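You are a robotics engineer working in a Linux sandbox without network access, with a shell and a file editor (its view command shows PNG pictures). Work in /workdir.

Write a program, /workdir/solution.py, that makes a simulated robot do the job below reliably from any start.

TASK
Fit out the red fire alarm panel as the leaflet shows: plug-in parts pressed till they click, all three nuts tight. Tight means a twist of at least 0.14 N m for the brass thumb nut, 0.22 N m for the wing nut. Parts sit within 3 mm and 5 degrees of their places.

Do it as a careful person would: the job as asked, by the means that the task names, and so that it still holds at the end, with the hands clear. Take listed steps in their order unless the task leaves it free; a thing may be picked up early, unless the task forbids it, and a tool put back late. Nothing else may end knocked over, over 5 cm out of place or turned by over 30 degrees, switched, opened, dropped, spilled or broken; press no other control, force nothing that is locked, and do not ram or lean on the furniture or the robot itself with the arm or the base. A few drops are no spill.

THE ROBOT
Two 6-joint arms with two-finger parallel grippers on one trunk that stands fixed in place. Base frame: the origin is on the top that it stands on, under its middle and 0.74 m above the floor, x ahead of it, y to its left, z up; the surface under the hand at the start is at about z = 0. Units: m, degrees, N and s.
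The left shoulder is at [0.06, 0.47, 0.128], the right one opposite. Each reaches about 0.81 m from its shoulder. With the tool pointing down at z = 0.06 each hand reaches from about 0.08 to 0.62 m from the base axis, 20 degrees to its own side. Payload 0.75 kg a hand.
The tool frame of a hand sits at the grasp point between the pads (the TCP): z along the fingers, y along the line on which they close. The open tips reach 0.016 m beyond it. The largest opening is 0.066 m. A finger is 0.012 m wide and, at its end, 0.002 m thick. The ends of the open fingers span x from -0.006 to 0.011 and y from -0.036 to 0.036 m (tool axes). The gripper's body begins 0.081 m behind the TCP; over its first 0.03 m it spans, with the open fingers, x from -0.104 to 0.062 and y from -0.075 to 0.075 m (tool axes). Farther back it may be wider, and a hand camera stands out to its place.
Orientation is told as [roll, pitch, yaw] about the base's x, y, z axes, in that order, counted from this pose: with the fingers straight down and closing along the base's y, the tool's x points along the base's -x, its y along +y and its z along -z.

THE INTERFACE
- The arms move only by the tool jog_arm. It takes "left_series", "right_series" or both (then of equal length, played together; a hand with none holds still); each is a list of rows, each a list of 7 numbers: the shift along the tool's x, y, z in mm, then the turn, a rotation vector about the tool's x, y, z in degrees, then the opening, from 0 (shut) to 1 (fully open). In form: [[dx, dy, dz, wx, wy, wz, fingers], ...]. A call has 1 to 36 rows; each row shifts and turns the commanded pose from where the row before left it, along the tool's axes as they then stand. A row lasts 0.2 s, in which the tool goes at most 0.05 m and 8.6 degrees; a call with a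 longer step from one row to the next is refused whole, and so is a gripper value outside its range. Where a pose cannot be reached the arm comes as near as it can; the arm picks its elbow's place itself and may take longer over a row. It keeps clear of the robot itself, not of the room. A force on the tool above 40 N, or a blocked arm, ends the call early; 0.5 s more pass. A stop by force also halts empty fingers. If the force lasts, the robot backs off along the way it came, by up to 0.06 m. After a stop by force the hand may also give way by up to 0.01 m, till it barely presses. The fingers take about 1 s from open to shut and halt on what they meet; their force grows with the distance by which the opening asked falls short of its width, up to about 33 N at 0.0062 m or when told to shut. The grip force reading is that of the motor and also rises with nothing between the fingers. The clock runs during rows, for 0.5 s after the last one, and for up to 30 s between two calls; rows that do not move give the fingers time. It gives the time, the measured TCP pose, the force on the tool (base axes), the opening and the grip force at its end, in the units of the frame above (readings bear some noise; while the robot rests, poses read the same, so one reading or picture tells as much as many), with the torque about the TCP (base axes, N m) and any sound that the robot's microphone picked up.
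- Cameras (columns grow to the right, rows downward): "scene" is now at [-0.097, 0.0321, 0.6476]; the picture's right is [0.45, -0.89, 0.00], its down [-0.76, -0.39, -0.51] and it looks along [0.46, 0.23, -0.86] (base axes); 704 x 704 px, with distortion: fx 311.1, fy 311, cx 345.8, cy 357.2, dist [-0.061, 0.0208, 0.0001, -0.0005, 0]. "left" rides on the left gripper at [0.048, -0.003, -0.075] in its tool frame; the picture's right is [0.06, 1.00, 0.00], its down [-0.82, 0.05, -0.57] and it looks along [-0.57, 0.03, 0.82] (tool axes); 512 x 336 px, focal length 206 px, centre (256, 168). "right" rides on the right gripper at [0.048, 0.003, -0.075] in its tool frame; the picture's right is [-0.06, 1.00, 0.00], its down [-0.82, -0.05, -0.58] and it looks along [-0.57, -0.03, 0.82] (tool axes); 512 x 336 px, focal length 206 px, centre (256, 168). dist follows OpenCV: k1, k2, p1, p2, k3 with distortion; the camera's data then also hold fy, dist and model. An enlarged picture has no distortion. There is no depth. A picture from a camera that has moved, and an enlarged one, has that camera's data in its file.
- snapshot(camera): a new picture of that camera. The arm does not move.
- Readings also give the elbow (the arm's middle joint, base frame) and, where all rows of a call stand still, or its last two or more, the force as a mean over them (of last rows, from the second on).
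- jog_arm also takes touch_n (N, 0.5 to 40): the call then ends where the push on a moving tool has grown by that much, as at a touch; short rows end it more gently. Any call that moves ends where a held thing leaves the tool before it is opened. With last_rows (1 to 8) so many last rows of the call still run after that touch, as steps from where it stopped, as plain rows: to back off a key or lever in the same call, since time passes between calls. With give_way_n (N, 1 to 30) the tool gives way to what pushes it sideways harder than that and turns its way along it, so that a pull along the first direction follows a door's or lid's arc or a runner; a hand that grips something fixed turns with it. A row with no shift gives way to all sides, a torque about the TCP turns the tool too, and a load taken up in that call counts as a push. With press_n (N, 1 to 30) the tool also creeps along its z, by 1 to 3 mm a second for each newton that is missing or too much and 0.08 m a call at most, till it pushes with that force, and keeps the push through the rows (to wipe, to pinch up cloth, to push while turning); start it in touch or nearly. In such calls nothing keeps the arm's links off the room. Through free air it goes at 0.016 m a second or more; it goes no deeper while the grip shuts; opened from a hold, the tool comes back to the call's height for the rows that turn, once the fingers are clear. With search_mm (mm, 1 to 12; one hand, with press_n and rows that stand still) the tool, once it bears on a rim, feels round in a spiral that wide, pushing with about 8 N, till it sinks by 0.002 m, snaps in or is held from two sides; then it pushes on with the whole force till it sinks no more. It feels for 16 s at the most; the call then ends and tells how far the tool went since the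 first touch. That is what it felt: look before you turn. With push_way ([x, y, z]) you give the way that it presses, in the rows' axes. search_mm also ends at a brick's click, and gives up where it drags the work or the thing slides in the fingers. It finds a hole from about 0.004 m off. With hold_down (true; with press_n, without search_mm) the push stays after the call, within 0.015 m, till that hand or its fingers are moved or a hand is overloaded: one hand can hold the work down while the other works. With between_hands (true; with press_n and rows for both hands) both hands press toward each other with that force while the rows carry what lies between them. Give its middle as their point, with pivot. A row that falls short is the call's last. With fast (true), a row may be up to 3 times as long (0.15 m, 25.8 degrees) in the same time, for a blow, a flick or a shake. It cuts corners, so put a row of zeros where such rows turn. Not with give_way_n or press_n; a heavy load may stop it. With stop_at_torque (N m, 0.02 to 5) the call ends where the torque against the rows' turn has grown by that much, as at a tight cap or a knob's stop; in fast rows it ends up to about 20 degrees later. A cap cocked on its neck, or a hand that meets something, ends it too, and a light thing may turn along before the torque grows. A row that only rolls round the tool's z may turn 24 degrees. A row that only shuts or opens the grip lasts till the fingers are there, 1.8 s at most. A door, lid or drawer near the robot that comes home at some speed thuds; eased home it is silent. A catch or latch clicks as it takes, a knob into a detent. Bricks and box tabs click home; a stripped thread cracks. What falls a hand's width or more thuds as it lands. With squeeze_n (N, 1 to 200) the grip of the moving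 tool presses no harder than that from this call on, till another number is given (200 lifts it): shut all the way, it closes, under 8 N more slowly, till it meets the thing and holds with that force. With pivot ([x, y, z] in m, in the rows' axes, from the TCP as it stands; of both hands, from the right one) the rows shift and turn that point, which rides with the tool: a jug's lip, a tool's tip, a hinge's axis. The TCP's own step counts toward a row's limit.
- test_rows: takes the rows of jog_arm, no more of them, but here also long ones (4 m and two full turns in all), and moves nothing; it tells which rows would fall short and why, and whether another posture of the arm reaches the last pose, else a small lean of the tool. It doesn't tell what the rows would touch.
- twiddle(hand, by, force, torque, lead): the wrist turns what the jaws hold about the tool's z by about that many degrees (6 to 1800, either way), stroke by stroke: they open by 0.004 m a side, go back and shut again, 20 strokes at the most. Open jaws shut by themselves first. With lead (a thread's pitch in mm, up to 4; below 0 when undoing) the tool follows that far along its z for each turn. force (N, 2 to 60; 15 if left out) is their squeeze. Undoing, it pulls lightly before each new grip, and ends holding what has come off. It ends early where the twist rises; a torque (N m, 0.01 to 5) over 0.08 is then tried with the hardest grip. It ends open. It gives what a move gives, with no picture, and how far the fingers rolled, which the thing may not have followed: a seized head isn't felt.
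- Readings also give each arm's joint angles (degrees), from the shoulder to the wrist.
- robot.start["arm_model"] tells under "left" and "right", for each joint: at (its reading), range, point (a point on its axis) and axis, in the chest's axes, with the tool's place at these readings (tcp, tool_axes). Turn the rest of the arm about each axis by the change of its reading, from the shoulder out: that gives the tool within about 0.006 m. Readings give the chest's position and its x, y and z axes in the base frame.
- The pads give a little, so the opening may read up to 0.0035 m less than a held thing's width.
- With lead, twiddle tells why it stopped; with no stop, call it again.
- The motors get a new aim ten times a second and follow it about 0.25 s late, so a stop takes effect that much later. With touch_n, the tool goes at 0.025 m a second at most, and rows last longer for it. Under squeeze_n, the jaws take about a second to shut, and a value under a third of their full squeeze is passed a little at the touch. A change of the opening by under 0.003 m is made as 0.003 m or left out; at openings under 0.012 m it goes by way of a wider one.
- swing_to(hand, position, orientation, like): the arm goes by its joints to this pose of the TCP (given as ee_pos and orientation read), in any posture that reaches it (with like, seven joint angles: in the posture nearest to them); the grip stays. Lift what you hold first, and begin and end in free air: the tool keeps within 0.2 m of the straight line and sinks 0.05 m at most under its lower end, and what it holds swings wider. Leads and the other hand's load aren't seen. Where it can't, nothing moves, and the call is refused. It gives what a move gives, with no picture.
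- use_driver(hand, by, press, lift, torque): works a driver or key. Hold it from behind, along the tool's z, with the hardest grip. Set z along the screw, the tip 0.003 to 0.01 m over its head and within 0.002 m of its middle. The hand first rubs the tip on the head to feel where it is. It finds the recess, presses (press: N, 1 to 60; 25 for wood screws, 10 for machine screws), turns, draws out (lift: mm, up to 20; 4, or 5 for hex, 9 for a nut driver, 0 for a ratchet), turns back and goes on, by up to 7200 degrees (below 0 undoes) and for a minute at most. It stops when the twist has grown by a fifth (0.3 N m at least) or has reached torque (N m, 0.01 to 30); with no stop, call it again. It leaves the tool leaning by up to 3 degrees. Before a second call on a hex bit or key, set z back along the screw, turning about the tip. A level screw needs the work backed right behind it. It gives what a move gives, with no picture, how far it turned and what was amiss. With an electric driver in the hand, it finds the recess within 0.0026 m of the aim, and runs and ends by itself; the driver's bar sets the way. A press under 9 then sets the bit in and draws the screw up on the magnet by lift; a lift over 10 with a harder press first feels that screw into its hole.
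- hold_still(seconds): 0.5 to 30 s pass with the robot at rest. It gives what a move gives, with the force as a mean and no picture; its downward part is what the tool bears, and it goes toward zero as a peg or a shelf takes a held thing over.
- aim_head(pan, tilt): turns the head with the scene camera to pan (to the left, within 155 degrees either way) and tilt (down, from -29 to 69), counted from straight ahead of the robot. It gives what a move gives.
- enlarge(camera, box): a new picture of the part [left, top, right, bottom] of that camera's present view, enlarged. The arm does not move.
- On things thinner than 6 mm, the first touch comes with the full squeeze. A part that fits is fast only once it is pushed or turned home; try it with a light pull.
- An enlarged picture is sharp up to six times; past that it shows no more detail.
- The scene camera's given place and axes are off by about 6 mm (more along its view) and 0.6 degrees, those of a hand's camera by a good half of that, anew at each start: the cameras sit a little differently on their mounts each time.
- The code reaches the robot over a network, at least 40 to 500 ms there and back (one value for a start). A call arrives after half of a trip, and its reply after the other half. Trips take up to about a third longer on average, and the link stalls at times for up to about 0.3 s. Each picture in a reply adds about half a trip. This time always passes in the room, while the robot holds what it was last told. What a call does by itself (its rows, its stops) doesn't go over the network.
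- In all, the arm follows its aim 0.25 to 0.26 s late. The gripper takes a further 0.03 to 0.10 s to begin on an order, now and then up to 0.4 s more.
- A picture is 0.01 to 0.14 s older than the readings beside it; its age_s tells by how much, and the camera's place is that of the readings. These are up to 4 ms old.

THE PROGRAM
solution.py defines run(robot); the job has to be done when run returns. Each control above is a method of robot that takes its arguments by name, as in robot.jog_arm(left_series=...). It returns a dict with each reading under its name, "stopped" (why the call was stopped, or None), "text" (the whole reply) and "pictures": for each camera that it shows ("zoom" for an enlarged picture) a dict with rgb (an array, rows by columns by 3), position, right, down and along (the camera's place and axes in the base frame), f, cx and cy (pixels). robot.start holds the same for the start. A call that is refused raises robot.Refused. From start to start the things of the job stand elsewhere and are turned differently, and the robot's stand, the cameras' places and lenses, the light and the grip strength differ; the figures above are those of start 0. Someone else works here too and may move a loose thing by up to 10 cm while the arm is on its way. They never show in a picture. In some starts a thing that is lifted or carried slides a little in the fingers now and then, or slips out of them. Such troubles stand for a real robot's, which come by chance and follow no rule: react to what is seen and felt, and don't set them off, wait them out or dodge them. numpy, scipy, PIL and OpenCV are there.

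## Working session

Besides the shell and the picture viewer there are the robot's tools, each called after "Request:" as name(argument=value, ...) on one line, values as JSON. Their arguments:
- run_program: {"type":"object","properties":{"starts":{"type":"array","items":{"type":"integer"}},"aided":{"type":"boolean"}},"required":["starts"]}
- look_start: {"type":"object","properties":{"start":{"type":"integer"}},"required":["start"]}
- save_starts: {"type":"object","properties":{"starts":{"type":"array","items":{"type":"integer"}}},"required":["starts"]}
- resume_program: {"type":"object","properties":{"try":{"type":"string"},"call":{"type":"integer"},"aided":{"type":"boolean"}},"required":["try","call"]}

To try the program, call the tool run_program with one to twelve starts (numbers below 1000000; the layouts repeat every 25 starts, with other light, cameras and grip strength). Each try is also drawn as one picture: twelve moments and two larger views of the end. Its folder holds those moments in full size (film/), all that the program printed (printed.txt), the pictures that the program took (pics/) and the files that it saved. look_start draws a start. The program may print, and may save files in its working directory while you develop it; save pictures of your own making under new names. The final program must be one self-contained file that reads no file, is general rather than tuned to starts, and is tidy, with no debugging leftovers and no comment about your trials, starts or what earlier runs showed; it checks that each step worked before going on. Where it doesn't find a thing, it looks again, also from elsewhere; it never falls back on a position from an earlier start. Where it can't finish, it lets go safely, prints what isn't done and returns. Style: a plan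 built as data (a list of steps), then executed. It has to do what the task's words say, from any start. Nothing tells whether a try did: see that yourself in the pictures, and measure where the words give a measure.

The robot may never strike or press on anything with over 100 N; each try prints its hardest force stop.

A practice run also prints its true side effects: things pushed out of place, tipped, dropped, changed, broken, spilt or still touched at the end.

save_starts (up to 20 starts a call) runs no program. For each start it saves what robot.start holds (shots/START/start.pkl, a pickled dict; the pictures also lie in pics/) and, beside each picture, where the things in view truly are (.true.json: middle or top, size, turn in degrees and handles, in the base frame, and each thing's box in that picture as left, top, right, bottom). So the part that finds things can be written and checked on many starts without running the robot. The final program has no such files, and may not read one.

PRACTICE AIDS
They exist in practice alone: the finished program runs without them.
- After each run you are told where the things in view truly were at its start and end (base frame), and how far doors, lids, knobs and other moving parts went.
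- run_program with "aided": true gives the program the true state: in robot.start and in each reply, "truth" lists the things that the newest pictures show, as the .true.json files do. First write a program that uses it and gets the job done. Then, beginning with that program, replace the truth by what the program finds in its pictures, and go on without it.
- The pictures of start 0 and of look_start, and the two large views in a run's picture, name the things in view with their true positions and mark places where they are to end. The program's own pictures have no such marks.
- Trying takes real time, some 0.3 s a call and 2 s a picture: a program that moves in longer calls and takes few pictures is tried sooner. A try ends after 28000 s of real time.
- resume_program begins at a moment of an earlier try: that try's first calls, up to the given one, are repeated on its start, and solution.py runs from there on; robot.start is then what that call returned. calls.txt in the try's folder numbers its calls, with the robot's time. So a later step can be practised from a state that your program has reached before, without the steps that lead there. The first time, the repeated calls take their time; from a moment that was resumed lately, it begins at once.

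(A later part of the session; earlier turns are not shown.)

```bash
cd /workdir; sed -n 1,330p src/k_job.py
```

```text
# ---------------------------------------------------------------------------
# The job: skills for one part at a time, and what to do when one of them fails.
# ---------------------------------------------------------------------------

SCENERY = (CASE, NEIGHBOUR, LEAFLET, BOARD, MAT, REST)
SEARCH_ORDER = (*SCENERY, STRAP, BATTERY, BATTERY, SUPPLY, DISPLAY, BLUE_PLUG, CARD, CARD, ORANGE_PLUG, YELLOW_PLUG, FUSE, FUSE,
                THUMB_NUT, THUMB_NUT, WHITE_PLUG, BUZZER, RELAY, RELAY, WING_NUT)
LOOKOUTS = tuple(np.array([x, y, 0]) for x in (0.38, 0.25, 0.51, 0.12, 0.62) for y in (0, -0.38, 0.38))
MOST_MOVES, MOST_MISHAPS, MOST_STROKES = 60, 15, 30
TIGHT_MARGINS = ((2, 0.17), (7, 0.1))    # so many readings in a row are to be so much over the twist that is asked
SWIVELS = ((0.55, (0, -8, 8, -18, 18, -30, 30), 5 * MM, 0.1), (0.33, range(45, 330, 15), 8 * MM, 0.15))
FLIPS = (np.eye(4), turn(z=math.pi), turn(y=math.pi), turn(x=math.pi))


class Job:
    def __init__(self, robot):
        self.robot, self.head = robot, Head(robot)
        self.arms = [Arm(robot, side) for side in ("left", "right")]
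        self.things = [Thing(kind) for kind in SEARCH_ORDER]
        self.case, self.stale = self.of_kind(CASE)[0], False
        self.case.fitted = True

    def of_kind(self, kind):
        return [thing for thing in self.things if thing.kind is kind]

    def others(self, thing):
        return [other for other in self.things if other is not thing]

    def held_by(self, arm):
        return next((thing for thing in self.things if thing.holder is arm), None)

    def around(self, thing, point=None):
        return bodies_near(self.others(thing), thing.middle if point is None else point)

    def nearest_arm(self, point):
        return min(self.arms, key=lambda arm: norm(arm.shoulder[:3, 3] - point))

    def seat(self, step):
        return self.of_kind(step.base)[0].T @ shift(*np.multiply(step.place, MM))

    def sits(self, T, step):
        """Whether a part in this pose is in its seat, though it may not be home yet."""
        off = inverse(self.seat(step)) @ T
        square = step.twist or (off @ step.kind.likenesses)[:, 0, 0].max() > math.cos(6 * DEG)
        return square and norm(off[:2, 3]) < 3 * MM and off[2, 3] < step.entered * MM and lean(T) < (6 if step.twist or step.clicks else 3.5) * DEG

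    def move_panel(self, step):
        for thing in self.things:
            thing.T = step @ thing.T if thing.fitted else thing.T

    # Moving ------------------------------------------------------------------

    def travel(self, arm, goal, jaws=None):
        """Takes a hand to a pose; out of a tight place and into one it goes slowly and straight."""
        load, fixed = self.held_by(arm), obstacles(self.things)
        if np.isnan(joint_angles(arm.shoulder, goal)).any():
            raise Trouble(f"out of the {arm.side} arm's reach")
        own = carried_blocks(arm, jaws or arm.opening, load)
        if rise := headroom(arm, arm.tool, own, fixed):
            arm.slide(shift(z=rise) @ arm.tool, stride=0.015)
        arm.jaws, above = jaws or arm.jaws, shift(z=(rise := headroom(arm, goal, own, fixed))) @ goal
        try:
            arm.go(travel_path(arm, q := joint_angles(arm.shoulder, above), own, fixed))
            arm.swing(q)
            if rise:
                arm.settle(above, 1.2 * MM)
                arm.slide(goal, stride=0.015)
        except Trouble:
            if load is None or arm.holds(load.width):
                arm.shunned.append(goal)
            raise

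    def park(self, arm):
        goal = pose((0.24, math.copysign(0.5, arm.shoulder[1, 3]), 0.3), TOOL_DOWN)
        if not arm.is_at(goal, 0.02):
            self.travel(arm, goal)

    def use(self, arm):
        """Clears the other arm away."""
        self.park(self.arms[1 - self.arms.index(arm)])
        return arm

    # Looking -----------------------------------------------------------------

    def survey(self, kinds=SEARCH_ORDER):
        """Checks from the head where the loose things are, and looks for those that are not there."""
        for arm in self.arms:
            self.park(arm)
        survey, self.stale = Survey(self.head.survey(), self.things), False
        if not self.case.examined:
            self.find_panel(survey)
        loose = [t for t in self.things if t.kind in kinds and not t.holder and not t.fitted]
        for thing in placed(loose):
            survey.confirm(thing)
        for anywhere in (False, True):
            for thing in loose:
                if thing.T is None:
                    survey.find(thing, survey.GOOD if anywhere or thing.kind in SCENERY else survey.SURE, anywhere)
        return survey

    def find_panel(self, survey):
        """Finds the case; if it has been shifted, so has all that is in it."""
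        found = Thing(CASE)
        Survey(survey.views, []).find(found, survey.GOOD)
        if self.case.T is None:
            self.case.T = found.T
        elif found.T is not None and found.T[:3, 0] @ self.case.T[:3, 0] > 0.7:
            self.move_panel(upright(found.T, self.case.T[2, 3]) @ inverse(upright(self.case.T)))
        self.case.examined = self.case.T is not None

    def seek(self, thing):
        """Looks for a thing with a hand's camera where it was last seen, then from the head, then all over the bench."""
        if thing.last_seen is not None:
            self.look_round(thing, thing.last_seen[:3, 3] * (1, 1, 0))
        if thing.T is None:
            survey = self.survey()
            if thing.T is None:
                survey.find(thing, survey.FAIR, True, tries=32)
        for spot in LOOKOUTS:
            if thing.T is None:
                self.look_round(thing, spot + (0, self.case.T[1, 3], 0))
        if thing.T is None:
            raise Trouble(f"no {thing.kind.name} is in sight")

    def look_round(self, thing, spot):
        arm = self.nearest_arm(spot)
        if (goal := overlook(arm, spot, self.things)) is not None:
            self.travel(self.use(arm), goal, FULL_OPENING)
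            survey = Survey([arm.look(spot + y * goal[:3, 1], 0.09) for y in (0, -0.14, 0.14)], self.things)
            survey.find(thing, survey.FAIR, True)

    def find_case(self):
        """Starts the calibration with the case as the head sees it."""
        views = self.survey(SCENERY[:3]).views
        if self.case.T is None:
            raise Trouble("the panel case is not in sight")
        calibration = Calibration([*self.arms, self.head], upright(self.case.T, 0))
        for view in sorted(views, key=lambda v: norm(v.pixels(self.case.middle) - v.centre)):
            if view.inside(view.pixels(apply(calibration.case, CASE.shape.points))).mean() > 0.3:
                calibration.sight_case(self.head, view, CASE.shape)
        return calibration

    def prepare(self):
        """Finds the case, calibrates the cameras and the arms on it, and then finds everything else."""
        calibration = self.find_case()
        for arm in self.arms:
            self.calibrate(self.use(arm), calibration)
        self.case.T = calibration.case
        for thing in self.others(self.case):
            thing.T = None
        self.survey()
        for thing in self.things:
            if thing.T is None and thing.kind.grips:
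                with contextlib.suppress(Trouble):
                    self.seek(thing)
        return True

    def calibrate(self, arm, calibration):
        unseen = blocks(np.eye(4), spans([span(400, 0, 700, 2000, 0, 90)]))
        arm.jaws = FULL_OPENING
        for q in calibration.best_postures(arm, outlooks(arm, calibration.case), 7):
            with contextlib.suppress(Trouble):
                arm.go(travel_path(arm, q, carried_blocks(arm, arm.jaws, None), np.vstack([obstacles(self.things), unseen])))
                calibration.sight_case(arm, arm.look(self.case.middle, 0.26), CASE.shape)
        views, openings = [], []
        for jaws in (0.05, 0.03, 0.012):
            arm.grip(jaws)
            views.append(arm.look(apply(arm.tool, (0, 0, 5 * MM)), 0.026))
            openings.append(arm.opening)
        calibration.sight_fingers(arm, views, openings)
        arm.jaws = FULL_OPENING

    def sight(self, arm, thing, earlier=(), reach=8 * MM):
        """Fits a lying thing in a new picture from a hand and in earlier ones; gives the new picture."""
        kind, others, ground = thing.kind, self.around(thing), ground_at(self.others(thing), thing.middle)
        view = arm.look(thing.middle, norm(kind.size) / 2 + reach + 8 * MM)
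        views, spreads = [*earlier, view], (7, 3.5, 1.8, 1.0)
        tips = 3 * DEG if kind is BOARD or kind.size.max() < 0.07 else DEG
        stiffness = doubt((5 * MM, 5 * MM, 2 * MM), (tips, tips, 10 * DEG))

        def settle(shape, T):
            found = refine(views, shape, T, stiffness, others, spreads)
            return Fit(found.T, found.score - borrowed(view, shape, found.T, others))

        def best(shape, poses, keep):
            starts = [T for _, T in search(view, shape, poses, reach, others, 0.6 * MM, keep)]
            return max((settle(shape, T) for T in starts), key=lambda f: f.score, default=Fit(thing.T))

        def put_down(T):
            middle = apply(T, kind.middle)
            height = apply(kind.resting(T, 0, 0, ground), kind.middle)[2]
            return kind.resting(T, *view.on_level(view.pixels(middle), height)[:2], ground)

        if apply(thing.T, kind.corners)[:, 2].min() < -MM:
            thing.T = put_down(thing.T)
        fit = settle(thing.shape, thing.T)
        if fit.score < 0.6 or not earlier:
            turns = (0,) if kind.turns > 2 and lean(thing.T) < 0.5 else (0, -6, 6)
            poses = [nudged(thing.T, np.r_[0, 0, 0, 0, 0, a * DEG], thing.middle) for a in turns]
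            fit = max(fit, best(thing.shape, poses, 2), key=lambda f: f.score - 0.03 * (f is not fit))
        if fit.score < (0.4 if thing.examined else 0.55) and kind not in SUPPORTS:
            poses = [kind.resting(turn(z=a * DEG) @ rest, *thing.middle[:2], ground) for rest in kind.rests
                     for a in range(0, 180 if kind.marked else 360, 12)]
            anew = best(kind.shape, poses, 6)
            if anew.score < 0.55:
                anew = fit_leaning(view, kind.shape, anew, functools.partial(settle, kind.shape), others, 0.6 * MM)
            if anew.score > fit.score + 0.08:
                fit, thing.votes, thing.examined = anew, None, False
        flat, lowest = put_down(levelled(fit.T)), apply(fit.T, kind.corners)[:, 2].min() - ground
        level = norm(difference(flat, fit.T) * (0, 0, 25, 1, 1, 0)) < 9 * DEG
        if level or 0 < lowest < 5 * MM:
            stiffness = doubt((5 * MM, 5 * MM, 0.2 * MM), (0.2 * DEG, 0.2 * DEG, 10 * DEG))
            flat = settle(thing.shape, flat if level else put_down(fit.T))
            fit = max(fit, flat, key=lambda f: f.score + (0.1 if kind is WING_NUT else 0.05) * (f is flat))
        if fit.score < (0.3 if earlier else 0.5 if kind in (BATTERY, SUPPLY) else 0.36):
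            thing.doubt()
            self.stale |= thing.T is None
            raise Trouble(f"the {kind.name} is not where it was")
        thing.T = fit.T
        return view

    def tell_way_up(self, thing, view, T):
        """Adds what a view shows of a block's marks to what earlier ones did; gives the turn that its pose then needs."""
        if not thing.kind.marked or (thing.kind is BATTERY and abs(T[2, 1]) < 0.7):
            return FLIPS[0]
        middle, others = pose(thing.kind.middle), self.around(thing, apply(T, thing.kind.middle))
        flips = [middle @ flip @ inverse(middle) for flip in FLIPS]
        votes = np.array([mark_evidence(view, thing.kind.close, T @ flip, others) for flip in flips])
        best = votes.argmax() if thing.votes is None else ((votes := votes + 0.75 * thing.votes) + (0.03, 0, 0, 0)).argmax()
        thing.votes = votes[np.arange(4) ^ best]
        return flips[best] if best else FLIPS[0]

    def examine(self, arm, thing, near):
        """Looks at a thing aslant, for its exact place, its way up and the places of its neighbours."""
        self.travel(arm, viewpoint(arm, thing, self.others(thing), near), FULL_OPENING)
        wide, surroundings = arm.look(), thing.blocks[None] + np.r_[0, 0, 0, [0.04] * 3, [0] * 9]
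        for other in placed(self.others(thing)):
            if not other.fitted and clearance(surroundings, other.blocks)[0] < 0:
                stiffness = doubt((4 * MM, 4 * MM, 0.5 * MM), (0.5 * DEG, 0.5 * DEG, 2 * DEG))
                for _, T in search(wide, other.shape, [other.T], 9 * MM, self.around(other), keep=1):
                    fit = refine([wide], other.shape, T, stiffness, self.around(other), guess=other.T)
                    other.T = fit.T if fit.score > 0.45 and fit.count > 25 else other.T
        view = self.sight(arm, thing, reach=0.014)
        thing.T, thing.examined = thing.T @ self.tell_way_up(thing, view, thing.T), True

    def sight_held(self, arm, thing, view):
        """Fits the held thing, which may have slid along the pads or swivelled between them; gives the fit's score."""
        tool, before = arm.tool, thing.grasp

        def along_pads(grasp):
            return tool @ nudged(thing.gripped, difference(grasp, thing.gripped) * (1, 0, 1, 0, 1, 0))

        guess, others, pads = along_pads(before), self.around(thing, tool[:3, 3]), tool @ pose((PAD_MIDDLE, 0, TIP - 2 * MM))
        stiffness = doubt((2 * MM, 0.6 * MM, 2 * MM), (2 * DEG, 4 * DEG, 1.5 * DEG), tool)
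        fit = first = refine([view], thing.shape, tool @ before, stiffness, others, (5, 2.5, 1.3, 0.9), guess)
        for enough, angles, reach, handicap in SWIVELS:
            if fit.score < enough:
                poses = [pads @ turn(y=a * DEG) @ shift(z=z * MM) @ inverse(pads) @ guess for a in angles for z in (0, -4, 4)]
                for _, T in search(view, thing.shape, poses, reach, others, 0.5 * MM, 5, level=False):
                    other = refine([view], thing.shape, T, stiffness, others, (4, 2, 1.3, 0.9), along_pads(inverse(tool) @ T))
                    other.score = other.score * min(other.count / max(first.count, 1), 1) ** 0.5 - handicap
                    fit = max(fit, other, key=lambda f: f.score)
        if fit.score > 0.3:
            thing.grasp = inverse(tool) @ fit.T
        if norm(difference(thing.grasp, before)[3:]) > 25 * DEG:
            raise Trouble(f"the {thing.kind.name} has swivelled in the fingers")
        return fit.score

    def look_at_held(self, arm, thing, beyond=0.0, strict=False):
        """Checks on the held thing, in a picture that also shows so much beneath it; with strict, it has to be made out."""
        if not arm.holds(thing.width):
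            raise Trouble(f"the {thing.kind.name} is not in the fingers")
        middle = apply(shift(z=-beyond / 2) @ arm.tool @ thing.grasp, thing.kind.middle)
        view = arm.look(middle, norm(thing.kind.size) / 2 + beyond / 2 + 0.01)
        if not thing.askew and self.sight_held(arm, thing, view) < 0.22 and strict:
            raise Trouble(f"the {thing.kind.name} cannot be made out in the fingers")
        return view

    def sight_panel(self, views, step):
        """Fits the case or the board in close views, and then the sharp edges inside the case if they matter."""
        stiffness, spreads = doubt((1.5 * MM, 1.5 * MM, 0.5 * MM), (0.15 * DEG, 0.15 * DEG, 0.5 * DEG)), (5, 2.5, 1.3, 0.9)

        def fit_of(base, shape, reach=0):
            others = [t.body for t in self.others(base) if t.fitted and t is not self.case]
            starts = [T for _, T in search(views[-1], shape, [base.T], reach, others, keep=2)] if reach else [base.T]
            return max((refine(views, shape, T, stiffness, others, spreads) for T in starts), key=lambda f: f.score, default=Fit(base.T))

        base = self.of_kind(step.base)[0]
        fit = fit_of(base, base.kind.shape)
        if fit.score < 0.42:
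            fit = max(fit, fit_of(base, base.kind.shape, 0.012), key=lambda f: f.score - 0.08 * (f is not fit))
        if fit.score < 0.25:
            self.case.examined, self.stale = False, True
            raise Trouble("the panel is not where it was")
        self.move_panel(fit.T @ inverse(base.T))
        if (base is self.case or step.twist) and (fit := fit_of(self.case, CASE.close)).score > 0.42:
            self.move_panel(fit.T @ inverse(self.case.T))

    def sight_stud(self, arm, thing, step, above):
        """Looks past the held part at the end of the tall stud, since the batteries hide too much of the case."""
        def tip(T):
            return apply(T, STUD_END.high.max(0) - (3 * MM, 3 * MM, 0))

        self.travel(arm, peephole(arm, above, thing, tip(self.case.T), obstacles(self.things)))
        screens, others = [(thing.shape, arm.tool @ thing.grasp)], [t.body for t in self.things if t.fitted and t.kind in (STRAP, BATTERY)]
        for _ in range(2):
            view, stiffness = arm.look(tip(self.case.T), 0.025, screens), doubt((3 * MM, 3 * MM, 0.2 * MM), 0.02 * DEG)
            starts = search(view, STUD_END, [self.case.T], 8 * MM, others, 0.4 * MM, 2)
            fit = max((refine([view], STUD_END, T, stiffness, others) for _, T in starts), key=lambda f: f.score, default=Fit(self.case.T))
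            if fit.score > 0.33:
                return self.move_panel(shift(*(tip(fit.T) - tip(self.case.T))[:2]))
            self.sight_panel([arm.look(screens=screens)], step)

    def fit_seated(self, view, thing, step):
        others, tips, spreads = self.around(thing), (0.5 if step.twist else 2) * DEG, (7, 3.5, 1.8, 1)
        stiffness = doubt((1.2 * MM, 1.2 * MM, 2 * MM), (tips, tips, 8 * DEG))
        guess = pose((*self.seat(step)[:2, 3], thing.T[2, 3]), upright(thing.T))
        fit = refine([view], thing.shape, guess, stiffness, others, spreads)
        if fit.score < 0.5:
            yaws = range(0, 360 // thing.kind.turns if step.twist else 1, 15)
            poses = [shift(z=z * MM) @ guess @ turn(z=yaw * DEG) for z in ((0,) if thing.wound else (0, 5)) for yaw in yaws]
            fits = [refine([view], thing.shape, T, stiffness, others, spreads) for _, T in search(view, thing.shape, poses, 4 * MM, others)]
            fit = max([fit, *fits], key=lambda f: f.score - 0.05 * (f is not fit))
        if not step.twist and not self.sits(fit.T, step):
            home = refine([view], thing.shape, guess, doubt(0.3 * MM, 0.2 * DEG), others, spreads[2:])
            fit = home if home.score > max(fit.score - 0.12, 0.45) else fit
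        return fit

    def sight_seated(self, arm, thing, step, last_look=True):
        """Fits a part in its seat, for its height and the way it points; one that is not there at the last look counts as loose.
```

```bash
cd /workdir; cat src/j_planning.py
```

```text
# ---------------------------------------------------------------------------
# Planning: which hand takes a thing how, and where it is set down for a new grasp if one will not do.
# ---------------------------------------------------------------------------

ROOM_BLOCKS = blocks(np.eye(4), spans([(-500, 1000, -1500, 1500, -100, 0), (735, 1000, -1500, 1500, 0, 1000),
                                       span(-30, 0, 140, 100, 60, 700)]))
EASY_LOW, EASY_HIGH = np.array([[-170, -100, 29, -125, 15, -168], [170, 68.5, 148, 125, 120, 168]]) * DEG
EASE = np.array([10, 6, 30, 70, 20, 25]) * DEG
UNEASE = np.array([1, 1, 3, 2, 1, 1])
MOST_TILT = 50 * DEG
HOVER = 0.04
SPARE_OPENING = 7
COST_OF_SETTING_DOWN, COST_OF_STANDING_A_CARD, COST_OF_PUTTING_BACK = 3.0, 5.0, 15.0
WIDE_BERTH, COST_OF_SHORTFALL = 0.03, 0.12 / MM
FOLDS = np.array([(-5, 100, 0, 85), (-33, 105, 0, 108)]) * DEG    # the middle joints of an arm that is drawn in
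DETOURS = np.array([(-45, -20, 70, -40, 40, -160), (45, 25, 110, 40, 100, 160)]) * DEG
HAND_CORNERS = np.array([(0, 33, -20, 1000), (0, -33, -20, 1000), (-108, 0, -110, 1000)]) * MM
EYE = (0.048, 0, -0.075)    # about where a hand's camera is in the tool's frame


def obstacles(things):
    """A thing that is out of sight counts where it was last seen."""
    lost = [blocks(t.last_seen, t.kind.hull) for t in things if t.T is None and t.last_seen is not None]
    return np.vstack([ROOM_BLOCKS, ROBOT_BLOCKS, *(thing.blocks for thing in placed(things)), *lost])


def opening_for(width):
    """How far the fingers open, in millimetres, to take or leave something so wide."""
    return min(max(width + SPARE_OPENING, 13), FULL_OPENING / MM)


def tilts(tools):
    return np.arccos(np.clip(-tools[..., 2, 2], -1, 1))


def ways_to_set_down(thing, askew):
    """Upright, or as it lies; one that cannot be stood up in one move may go on another face.

    A wing nut rights itself from a lean, and lies still only on its wings' ends."""
    kind, now = thing.kind, levelled(thing.T)
    lying = bool(now[2, 2] < 0.5)
    if kind is WING_NUT:
        return [UPRIGHT, turn(x=34 * DEG), ON_WINGS] + [thing.T] * (lying and askew)
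    roundabout = lying and (now[2, 2] < -0.5 or all(abs(now[2, axis]) > 0.5 for axis, _, _ in kind.grips if axis < 2) and kind.turns < 3)
    return [UPRIGHT] + [now] * lying + [rest for rest in kind.rests if abs(rest[2, 2]) < 0.5 and roundabout]


def posture_cost(q):
    room = np.nan_to_num(np.minimum(q - EASY_LOW, EASY_HIGH - q), nan=-1)
    return np.where((room > 0).all(-1), np.maximum(1 - room / EASE, 0) ** 2 @ UNEASE, np.inf)


def gap_to_base(arm, tools):
    """About how much nearer to its own base an arm would let its hand come."""
    points = tools[..., :3, :] @ HAND_CORNERS.T - np.r_[arm.shoulder[:2, 3], 0.02][:, None]
    return np.linalg.norm(points, axis=-2).min(-1) - 0.146


def pose_cost(arm, tools):
    """How ill these poses suit an arm; those near which it has come to grief count as worse."""
    gap = gap_to_base(arm, tools)
    cost = posture_cost(joint_angles(arm.shoulder, tools)) + np.where(gap > -0.012, 3 * np.maximum(1 - gap / 0.022, 0) ** 2, np.inf)
    return cost + sum(2.0 * (np.abs(tools - tool)[..., :3, :] * (1, 1, 1, 10) < 0.35).all((-1, -2)) for tool in arm.shunned)


def reach_cost(arm, tools):
    return pose_cost(arm, tools) + pose_cost(arm, raised(tools, HOVER)) + (tilts(tools) / MOST_TILT) ** 2


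def crowding_cost(tools, widths, fixed, least=0.5 * MM, rises=(0, 0.015, HOVER)):
    """How near the hand comes to other things on its way down to these poses; what lies beneath it counts less."""
    beneath = (fixed[:, 3:5].min(1) > 0.045) & (fixed[:, 2] + fixed[:, 5] < 0.02)
    gap, lowest = np.zeros((2, len(tools)))
    for width in np.unique(widths):
        boxes, these = hand_boxes(width, opening_for(width)), widths == width
        gap[these] = np.min([clearance(blocks(raised(tools[these], z), boxes), fixed[~beneath]) for z in rises], 0)
        lowest[these] = clearance(blocks(tools[these], boxes), fixed[beneath])
    free, gap = (gap > least) & (lowest > least - 0.5 * MM), np.minimum(gap, lowest + 3 * MM)
    return np.where(free, 2.5 * np.maximum(1 - gap / (5 * MM), 0) ** 2 + 0.5 * (1 - gap / FAR_ENOUGH), np.inf)


@functools.lru_cache(maxsize=None)
def grasps_of(kind):
    """The tool's poses in a thing's own frame, the widths gripped there, and the cost of each grasp.

    A card is best held so that the hand's camera sees its face, and nothing by a width that the fingers barely span."""
    rows, depths = [], {WING_NUT: (7, 4), CARD: (2.5, 1, -0.5, -2)}.get(kind, (2.5, 1, -0.5))
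    for axis, width, spots in kind.grips:
        flips = (1, -1) if kind.turns == 1 or axis == 2 else (1,)
        for spot, angle, flip, depth in itertools.product(spots, range(0, 360, 15), flips, depths):
            y = flip * np.eye(3)[axis]
            z = rotation(y * angle * DEG) @ np.eye(3)[axis - 1]
            tool = pose(np.multiply(spot, MM), np.c_[np.cross(y, z), y, z])
            tool = tool @ shift(-PAD_MIDDLE, 0, depth * MM - TIP)
            edge_on = max(1 - abs(unit(apply(tool, EYE) - kind.middle)[0]) / 0.38, 0) if kind is CARD else 0
            tight = opening_for(width) < width + SPARE_OPENING
            rows.append((tool, width, 0.15 * (4 - depth) + 1.5 * norm(spot[:2]) * MM / kind.size.max() + 5 * edge_on + 6 * tight))
    tools, widths, costs = map(np.array, zip(*rows))
    own = blocks(np.eye(4), kind.hull)
    free = np.array([clearance(blocks(tool[None], hand_boxes(w + 1, opening_for(w))), own)[0] > 0 for tool, w in zip(tools, widths)])
    return tools[free], widths[free], costs[free]


def clear_spots(things, kind):
    """Spots where a thing can be set down, within reach of both hands and of each."""
    grid = np.array(list(itertools.product(np.arange(0.08, 0.5, 0.02), np.arange(-0.4, 0.41, 0.02), [0])))
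    whole_case = [blocks(t.T, spans([span(0, 0, 300, 220, 0, 30)])) for t in placed(things) if t.kind is CASE]
    radius, fixed = norm(kind.size[:2]) / 2 + 4 * MM, np.vstack([obstacles(things), *whole_case])
    grid[:, 2] = [ground_at(things, point) for point in grid]
    probes = np.array([pose(point) for point in grid])
    rim = np.array(circle(0, 0, 2 * radius, 0, 8))
    level = [point[2] < 8 * MM and all(abs(ground_at(things, point + p) - point[2]) < MM for p in rim) for point in grid]
    cost = np.where(level, 0.0, np.inf)
    for weight, spare, low in ((np.inf, 0, 2), (2, 15, 8), (1, 35, 15), (0.5, 80, 45)):
        side = 2 * (radius / MM + spare)
        cost += np.where(clearance(blocks(probes, spans([span(0, 0, side, side, low, 150)])), fixed) > 0, 0, weight)
    spots = []
    for wish in ((0.17, 0), (0.2, 0), (0.22, 0.15), (0.22, -0.15)):
        best = np.argmin(cost + np.linalg.norm((grid[:, :2] - wish) * (5, 20), axis=1))
        spots += [grid[best]] * bool(np.isfinite(cost[best]))
        cost[np.linalg.norm(grid - grid[best], axis=1) < 0.05] = np.inf
    return spots


class Route:
    """The cheapest chain of grasps that takes a thing from where it is to its seat or, with no seat, out of the way.

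    With askew, it may begin with a grasp that is not square to the thing's faces and serves only to fetch it."""

    def __init__(self, arms, things, thing, seat=None, tilt_cost=0, askew=False):
        self.arms, self.thing, self.kind = arms, thing, thing.kind
        self.others = [t for t in things if t is not thing]
        self.fixed = obstacles(self.others)
        self.tools, self.widths, self.own_cost = grasps_of(self.kind)
        self.skewed = np.zeros(len(self.tools), bool)
        lying = shift(z=max(0, ground_at(self.others, thing.middle) - apply(thing.T, self.kind.corners)[:, 2].min())) @ thing.T
        if self.kind is WING_NUT and lying[2, 2] < 0.5:
            self.add_grounded_grasps(lying)
        if thing.holder:
            self.add_grasps(inverse(thing.grasp)[None], [thing.width], [0], thing.askew)
        elif askew:
            self.add_skewed_grasps(lying)
        self.held = np.arange(len(self.tools)) < bool(thing.holder)
        self.least_gaps = np.where(self.held, -1.5 * MM, 0.5 * MM)
        self.seat, self.stations, self.station_costs = seat, [], np.zeros((0, len(arms), len(self.tools)))
        self.seat_costs = np.full((len(arms), len(self.tools)), np.inf)
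        if thing.holder:
            self.first_costs = self.seat_costs.copy()
            self.first_costs[arms.index(thing.holder), 0] = 0
        else:
            self.first_costs, variants = self.site_costs(lying, as_found=True)
        if seat is not None:
            self.seat_costs = self.site_costs(seat)[0] + self.unsteadiness() + tilt_cost * (tilts(self.tools) / (45 * DEG)) ** 2
        self.solve()
        if self.cost > COST_OF_SETTING_DOWN + 1 + self.first_costs.min():
            self.add_stations()
        self.works = bool(np.isfinite(self.cost))
        self.arm, self.width, self.askew = arms[self.first[0]], self.widths[self.first[1]], self.skewed[self.first[1]]
        if not thing.holder:
            self.grasp = inverse(self.kind.likenesses[variants[self.first]] @ self.tools[self.first[1]])

    def add_grasps(self, tools, widths, costs, skewed):
        self.tools, self.widths, self.own_cost = np.vstack([tools, self.tools]), np.r_[widths, self.widths], np.r_[costs, self.own_cost]
        self.skewed = np.r_[np.full(len(tools), skewed), self.skewed]

    def add_skewed_grasps(self, T):
        """Adds grasps from every side that a hand can reach, with the fingertips clear of the ground."""
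        angles = list(itertools.product(range(0, 360, 10), range(-48, 49, 8), (-24, -12, -6, 0, 6, 12, 24)))
        axes, corners = Rotation.from_euler("ZYX", angles, degrees=True).as_matrix() @ TOOL_DOWN, apply(T, self.kind.corners)
        for axis, _, spots in self.kind.grips:
            skews = np.arccos(np.minimum(np.abs(axes[:, :, 1] @ T[:3, axis]), 1)) * (self.kind.turns < 3 or axis == 2)
            for spot in apply(T, np.multiply(spots, MM)):
                tools = np.array([pose(spot, R) for R in axes]) @ shift(-PAD_MIDDLE, 0, 2.5 * MM - TIP)
                widths = 2 * np.ceil(np.abs(axes[:, :, 1] @ (corners - spot).T).max(1) / MM)
                slope, heel = np.abs(axes[:, 2, 1]) * (widths / 2 + 5.5) * MM, np.abs(axes[:, 2, 0]) * 5.5 * MM
                tips = np.maximum(spot[2] - 2 * MM, corners[:, 2].min() + slope + heel + 1.5 * MM)
                tools[:, 2, 3] += tips - (spot[2] - 2 * MM)
                keep = (skews < 40 * DEG) & (widths < 58) & (tilts(tools) < MOST_TILT) & (tips + slope - heel < corners[:, 2].max() - 3 * MM)
                keep[keep] = np.isfinite(np.min([reach_cost(arm, tools[keep]) for arm in self.arms], 0))
                self.add_grasps(inverse(T) @ tools[keep], widths[keep], 2 + (skews[keep] / (15 * DEG)) ** 2, True)

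    def add_grounded_grasps(self, T):
        """Adds grasps that take a lying wing nut however it has rolled, with a fingertip down on the ground."""
        across, ground, middle = unit(T[:3, 0] * (1, 1, 0.7)), apply(T, self.kind.corners)[:, 2].min(), apply(T, (0, 0, 0.011))
        for y, pitch in itertools.product((across, -across), np.arange(-48, 49, 8) * DEG):
            down = unit(y * y[2] - UP)
            z = rotation(y * pitch) @ down
            tool = pose(axes=np.c_[np.cross(y, z), y, z])
            toe = apply(tool, (PAD_MIDDLE + np.clip(-20 * tool[2, 0], -5.7, 6) * MM, 0, TIP))
            tool[:3, 3] = middle + down * (ground + (1.1 + 24.5 * abs(y[2])) * MM - middle[2]) / down[2] - toe
            self.add_grasps((inverse(T) @ tool)[None], [35.5], [0.8 + abs(y[2]) * (4 + 30 * pitch ** 2)], False)

    def unsteadiness(self):
        """How readily the thing swivels in each grasp when it meets its seat."""
        off_middle = np.linalg.norm((self.tools @ (PAD_MIDDLE, 0, TIP, 1))[:, :2], axis=1)
        return np.where(self.skewed, np.inf, (off_middle / 0.04) ** 4 + 8 * (self.kind is WING_NUT) * (self.widths > 30))

    def turning_cost(self, T):
        """A thing that is held askew cannot be turned over."""
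        return np.where(self.skewed & (T[2, :3] @ self.thing.T[2, :3] < 0.8), np.inf, 0)

    def site_costs(self, T, as_found=False):
        """The cost of each grasp for each arm at a pose of the thing, and which of its likenesses that is for."""
        tools = (T @ self.kind.likenesses)[:, None] @ self.tools
        costs = np.full((len(self.arms), *tools.shape[:2]), np.inf)
        upright = tilts(tools) < (MOST_TILT if T[2, 3] < 0.07 else 80 * DEG) + 8 * DEG * self.held
        for cost, arm in zip(costs, self.arms):
            cost[upright] = reach_cost(arm, tools[upright])
            if as_found:
                cost[upright] += 0.15 * np.nan_to_num(np.abs(joint_angles(arm.shoulder, tools[upright]) - arm.joints)).max(1)
        usable = np.isfinite(costs).any(0)
        grasp = np.nonzero(usable)[1]
        costs[:, usable] += crowding_cost(tools[usable], self.widths[grasp], self.fixed, self.least_gaps[grasp])
        return costs.min(1) + self.own_cost + self.turning_cost(T), costs.argmin(1)

    def add_stations(self):
        """Adds places to set the thing down; those that the route uses are then weighed with the things round them."""
        kind, tables, weighed, spots = self.kind, [], set(), clear_spots(self.others, self.kind)
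        for rest in ways_to_set_down(self.thing, bool(self.skewed.any())):
            lying = kind.resting(rest, 0, 0, 0)
            tools = (lying @ kind.likenesses)[:, None] @ self.tools
            variant, grasp = np.nonzero(tilts(tools) < MOST_TILT + 8 * DEG * self.held)
            low = crowding_cost(tools[variant, grasp], self.widths[grasp], ROOM_BLOCKS[:1], self.least_gaps[grasp], (0,))
            low += COST_OF_STANDING_A_CARD / 2 * (kind is CARD and lying[2, 2] > 0.5)
            variant, grasp, low = (a[np.isfinite(low)] for a in (variant, grasp, low))
            for spot, yaw in itertools.product(spots, range(0, 360 // (kind.turns if rest is UPRIGHT else 1), 30)):
                place = pose(spot) @ turn(z=yaw * DEG)
                table = np.full(self.seat_costs.shape, np.inf)
                for row, arm in zip(table, self.arms):
                    np.minimum.at(row, grasp, reach_cost(arm, place @ tools[variant, grasp]) + low)
                self.stations.append(place @ lying)
                tables.append(table + self.own_cost + self.turning_cost(lying))
        if self.thing.holder and self.seat is None:
            weighed.add(len(tables))
            self.stations.append(self.as_taken())
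            tables.append(self.first_costs + COST_OF_PUTTING_BACK)
        self.station_costs = np.array(tables).reshape(-1, *self.seat_costs.shape)
        for _ in range(40):
            unweighed = set(self.solve()) - weighed
            if not unweighed:
                break
            for i in unweighed:
                self.station_costs[i] = np.maximum(self.station_costs[i], self.site_costs(self.stations[i])[0])
            weighed |= unweighed

    def as_taken(self):
        """The held thing's pose with the hand back where it took it up."""
        T = self.thing.T @ inverse(self.thing.gripped) @ self.thing.grasp
        before, now = (apply(at, self.kind.corners)[:, 2].min() for at in (self.thing.T, T))
        return shift(z=max(before - now, 0)) @ T

    def solve(self):
        """Works back from the seat; gives the numbers of the stations on the best route."""
        holding, levels = self.seat_costs, []
        for _ in range(0 if not self.stations else 1 if self.seat is None else 2):
            onward = (self.station_costs + (0 if self.seat is None else holding)).reshape(len(self.stations), -1)
            via = self.station_costs + (onward.min(1) + COST_OF_SETTING_DOWN)[:, None, None]
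            levels.append((np.where(via.min(0) < self.seat_costs, via.argmin(0), -1), onward.argmin(1)))
            holding = np.minimum(self.seat_costs, via.min(0))
        total = self.first_costs + holding
        self.cost, self.first = total.min(), np.unravel_index(total.argmin(), total.shape)
        state, used = self.first, []
        for choice, onward in reversed(levels):
            if choice[state] < 0:
                break
            used.append(choice[state])
            state = np.unravel_index(onward[used[-1]], total.shape)
        self.station = self.stations[used[0]] if used else None
        return used

    def next_pose(self):
        """Where the held thing goes next, turned as suits the hand best."""
        T = self.seat if self.station is None else self.station
        return T @ self.kind.likenesses[self.site_costs(T)[1][self.first]]


class Wrench:
    """The arm that turns a nut on its stud from above, and the first and last angles of its wrist."""

    def __init__(self, arms, others, nut):
        self.nut, (self.width, height, inset) = nut, (15, 3.2, 1.5) if nut.kind is WING_NUT else (20, 7.2, 0.7)
        self.grasp, self.sweep = pose((0, 0, height * MM + TIP), TOOL_DOWN) @ shift(-inset * MM), round(nut.kind.size[0] / MM)
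        choices, angles = [], np.linspace(EASY_LOW[5], EASY_HIGH[5], 23) * 0.98
        for arm in arms:
            q = joint_angles(arm.shoulder, nut.T @ self.grasp)
            ease = reach_cost(arm, nut.T @ self.grasp @ turn(z=-q[5])) if np.isfinite(q).all() else np.inf
            if np.isfinite(ease):
                tools = np.array([nut.T @ self.grasp @ turn(z=a - q[5]) for a in angles])
                free = np.isfinite(crowding_cost(tools, np.full(len(tools), self.sweep), obstacles(others), MM, (0,)))
                runs = [[a for a, _ in run] for clear, run in itertools.groupby(zip(angles, free), lambda p: p[1]) if clear]
                choices += [(ease - 0.2 * len(run), arm, run[0], run[-1]) for run in runs if run[-1] - run[0] > 2.2 * math.pi / nut.kind.turns]
        if not choices:
            raise Trouble(f"the {nut.kind.name} cannot be turned")
        _, self.arm, self.first, self.last = min(choices, key=lambda c: c[0])

    def start(self):
        """The tool's pose at which the next stroke begins."""
        wrist = joint_angles(self.arm.shoulder, self.nut.T @ self.grasp)[5]
        begin = self.first + (wrist - self.first) % (2 * math.pi / self.nut.kind.turns)
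        return self.nut.T @ turn(z=wrist - begin) @ self.grasp


def fingertip_on(arms, others, thing):
    """The arm with which shut fingers can bear on the middle of a seated thing's top, and its tool in the thing's frame."""
    top = thing.T @ shift(z=thing.kind.size[2])
    tools = np.array([top @ turn(z=yaw * DEG) @ turn(y=pitch * DEG) @ pose(axes=TOOL_DOWN) @ shift(-PAD_MIDDLE, 0, -TIP)
                      for yaw in range(0, 360, 15) for pitch in (0, -10, 10, -20, 20, -30, 30)])
    costs = np.array([reach_cost(arm, tools) for arm in arms]) + 10 * tilts(tools) ** 2
    costs += crowding_cost(tools, np.zeros(len(tools), int), obstacles(others))
    if not np.isfinite(costs.min()):
        raise Trouble(f"the {thing.kind.name} cannot be pressed")
    arm, tool = np.unravel_index(costs.argmin(), costs.shape)
    return arms[arm], inverse(thing.T) @ tools[tool]


def overlook(arm, point, things):
    """A pose of the tool from which its camera sees the bench round a point from above, or None."""
    tools = np.array([pose(point) @ turn(z=yaw * DEG) @ turn(y=pitch * DEG) @ pose(axes=TOOL_DOWN) @ shift(z=-0.19)
                      for yaw in range(0, 360, 15) for pitch in (-30, -15, 0, 15, 30)])
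    cost = pose_cost(arm, tools) + 2 * tilts(tools) + np.abs(tools[:, 0, 1])
    cost[clearance(blocks(tools, hand_boxes(0, 66) + np.r_[0, 0, 0, [0.015] * 3]), obstacles(things)) < 6 * MM] = np.inf
    return tools[cost.argmin()] if np.isfinite(cost.min()) else None


def outlooks(arm, case):
    """Many different joints at which a hand, high over the bench, has the case in view; from afar if it must be."""
    for slant, farthest in ((45, 400), (65, 480), (75, 600), (80, 750)):
        tools, low, high = [], (-180, -35, -40, -50, -30, 220), (180, slant, 40, 50, 30, farthest)
        for yaw, pitch, roll, x, y, away in np.random.default_rng(0).uniform(low, high, (4000, 6)):
            R = turn(z=yaw * DEG) @ turn(y=pitch * DEG) @ turn(x=roll * DEG) @ pose(axes=TOOL_DOWN)
            tools.append(pose(apply(case, np.array([x, y, 20]) * MM)) @ R @ pose(-arm.mount[:3, 3] - away * MM * np.array([-0.28, 0, 0.96])))
        tools = np.array(tools)
        tools = tools[pose_cost(arm, tools) < 1]
        hands = blocks(tools, hand_boxes(0, 66))
        low, high = (hands[..., :3] - extents(hands)).min(1), (hands[..., :3] + extents(hands)).max(1)
        tools = tools[(low[:, 2] > 0.125) & (low[:, 0] > 0.08) & (high[:, 0] < 0.5)]
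        if len(tools) > 30:
            break
    return list(joint_angles(arm.shoulder, tools[:150]))


def viewpoint(arm, thing, others, near):
    """A pose of the tool, not far from some joints, from which its camera sees a thing's telling faces aslant."""
    tools = []
    for yaw, pitch, slant, away in itertools.product(range(0, 360, 15), (-45, -25, 0, 25), (18, 38), (0.15, 0.2)):
        R = turn(z=yaw * DEG) @ turn(y=pitch * DEG) @ pose(axes=TOOL_DOWN)
        sight = np.array([-math.sin(slant * DEG), 0, math.cos(slant * DEG)])
        tools.append(pose(thing.middle) @ R @ pose(-arm.mount[:3, 3] - (away + thing.kind.size.max() / 3) * sight))
    tools = np.array(tools)
    eyes, q = (tools @ arm.mount)[:, :3, 3], joint_angles(arm.shoulder, tools)
    sights = unit(thing.middle - eyes)
    faces = thing.T[:3, :1] if thing.kind is CARD else thing.T[:3, thing.kind.turns:3] if thing.kind.marked and thing.kind.turns < 3 else UP[:, None]
    telling = np.abs(sights @ faces).min(1)
    cost = pose_cost(arm, tools) + 0.3 * np.nan_to_num(np.abs(q - near)).max(1) + 8 * np.linalg.norm(eyes - thing.middle, axis=1)
    cost += 8 * np.maximum(0.55 - telling, 0) + 3 * np.abs(sights[:, 2] + 0.8)
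    roomy = hand_boxes(0, 66) + np.r_[0, 0, 0, [0.01] * 3]
    order = np.argsort(cost)[:min(60, np.isfinite(cost).sum())]
    order = order[clearance(blocks(tools[order], roomy), obstacles([thing, *others])) > 6 * MM][:15]
    if not len(order):
        raise Trouble(f"the {thing.kind.name} cannot be looked at")
    spots = apply(thing.T, thing.kind.middle + 0.35 * thing.kind.size * list(itertools.product((-1, 0, 1), repeat=3)))
    for i in order:
        view = View(arm.lens, tools[i] @ arm.mount)
        cost[i] += 6 * np.mean(view.cast(view.pixels(spots), bodies_near(others, thing.middle))[0] < view.depth(spots))
    return tools[order[cost[order].argmin()]]


def peephole(arm, tool, load, point, fixed):
    """A pose of the tool beside a given one, from which its camera sees a point past the fingers and what they hold."""
    offsets = np.array([spot for away in (20, 30, 40) for spot in circle(0, 0, 2 * away * MM, 0, 12)])
    tools, own = np.array([pose(offset) @ tool for offset in offsets]), carried_blocks(arm, arm.jaws, load)
    cost = pose_cost(arm, tools) + 30 * np.linalg.norm(offsets, axis=1)
    cost[clearance(np.array([moved(own, T) for T in tools]), fixed) < 6 * MM] = np.inf
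    spots = point + np.array([(0, 0, 0), *circle(0, 0, 0.01, 0, 8), *circle(0, 0, 0.02, 0, 8)])
    for i, T in enumerate(tools):
        view = View(arm.lens, T @ arm.mount)
        pixels = view.pixels(spots)
        hidden = view.cast(pixels, [(load.shape, T @ load.grasp), (finger_screen(round(arm.opening / MM)), T)])[1] >= 0
        cost[i] += 10 * np.mean(hidden | ~view.inside(pixels, 15)) + 2 * norm(unit(point - view.T[:3, 3])[:2])
    return tools[cost.argmin()] if np.isfinite(cost.min()) else tool


def carried_blocks(arm, jaws, load):
    """The room that a hand needs, with what it holds, while its fingers go to an opening."""
    own = blocks(np.eye(4), hand_boxes(*sorted(round(width / MM) for width in (jaws, arm.opening))))
    return own if load is None else np.vstack([own, blocks(load.grasp, load.kind.hull)])


def moved(own, T):
    return np.c_[apply(T, own[:, :3]), own[:, 3:6], (T[:3, :3] @ own[:, 6:].reshape(-1, 3, 3)).reshape(-1, 9)]


def headroom(arm, T, own, fixed):
    """The least rise over a pose at which the hand has room all round."""
    rises = np.arange(0, 0.125, 0.008)
    tools = np.array([shift(z=z) @ T for z in rises])
    within_reach = np.logical_and.accumulate(np.isfinite(posture_cost(joint_angles(arm.shoulder, tools))) | (rises == 0))
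    gap = clearance(np.array([moved(own, tool) for tool in tools[within_reach]]), fixed)
    return rises[np.argmax(np.minimum(gap, 11 * MM) - 0.04 * rises[within_reach])]


def travel_path(arm, goal, own, fixed):
    """Joints that take the hand clear of everything to the goal; the farther from both ends, the wider the berth it keeps."""
    def room(joints):
        tools = np.array([tool_pose(arm.shoulder, q) for q in joints])
        return tools[:, :3, 3], np.minimum(clearance(np.array([moved(own, T) for T in tools]), fixed, WIDE_BERTH), gap_to_base(arm, tools) - 0.01)

    def ways_out(q):
        T = tool_pose(arm.shoulder, q)
        lowest, inward = corners_of(moved(own, T))[..., 2].min(), (arm.shoulder[:3, 3] - T[:3, 3]) * (1, 1, 0)
        easier = unit(inward) * np.sign(norm(inward) - 0.3)
        poses = [pose(back * easier + max(height - lowest, 0.01) * UP) @ T for height in (0.07, 0.12, 0.17) for back in (0, 0.03, 0.08)]
        above = [p for p in joint_angles(arm.shoulder, np.array(poses)) if np.isfinite(posture_cost(p))]
        above.append(q + np.array([0, -1, 0, 0, 1, 0]) * max(0.12 - lowest, 0.02) / 0.5)
        onward = [(p, np.r_[p[0], fold, p[5]]) for p in above for fold in FOLDS]
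        onward += [(p, p * (0.75, 1, 1, 1, 1, 1)) for p in [q, *above[::3]] if abs(q[0]) > 50 * DEG]
        return [[q], *([q, p] for p in above), *([q, p, r] if p is not q else [q, r] for p, r in onward)]

    @functools.lru_cache(maxsize=None)
    def shortfall(a, b):
        places, gaps_along = room(np.linspace(a, b, 2 + int(np.abs(np.subtract(b, a) * (20, 20, 15, 8, 8, 5)).max())))
        wanted = np.minimum((end_gaps + 0.2 * np.linalg.norm(places[:, None] - ends, axis=2)).min(1), WIDE_BERTH)
        return np.inf if (gaps_along < np.minimum(wanted, 9 * MM) - 5 * MM).any() else max((wanted - gaps_along).max() - MM, 0)

    def length(stops):
        return sum(0.15 + np.abs((b - a) * (1.5, 3, 2, 1, 1, 1)).max() for a, b in itertools.pairwise(stops))

    def ways():
        outs, backs = ways_out(arm.joints), ways_out(goal)
        yield from sorted(((out, back) for out in outs for back in backs), key=lambda way: length(way[0] + way[1][::-1]))
        for via in np.random.default_rng().uniform(*DETOURS, (150, 6)):
            via[0] += (arm.joints[0] + goal[0]) / 2
            yield from ((out + [via], back) for out in outs[:4] for back in backs[:4] if best is None)

    (ends, end_gaps), best, least = room([arm.joints, goal]), None, np.inf
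    for out, back in ways():
        stops = out + back[::-1]
        legs = [*itertools.pairwise(out), *itertools.pairwise(back), (out[-1], back[-1])]
        costs = (length(stops) + COST_OF_SHORTFALL * shortfall(tuple(a), tuple(b)) for a, b in legs)
        if length(stops) < least and len(costs := list(itertools.takewhile(lambda cost: cost < least, costs))) == len(legs):
            best, least = stops, max(costs)
    if best is None:
        raise Trouble(f"no clear way for the {arm.side} arm")
    return [q for a, b in itertools.pairwise(best) for q in [*arm.sweep(b, a), b]]
```

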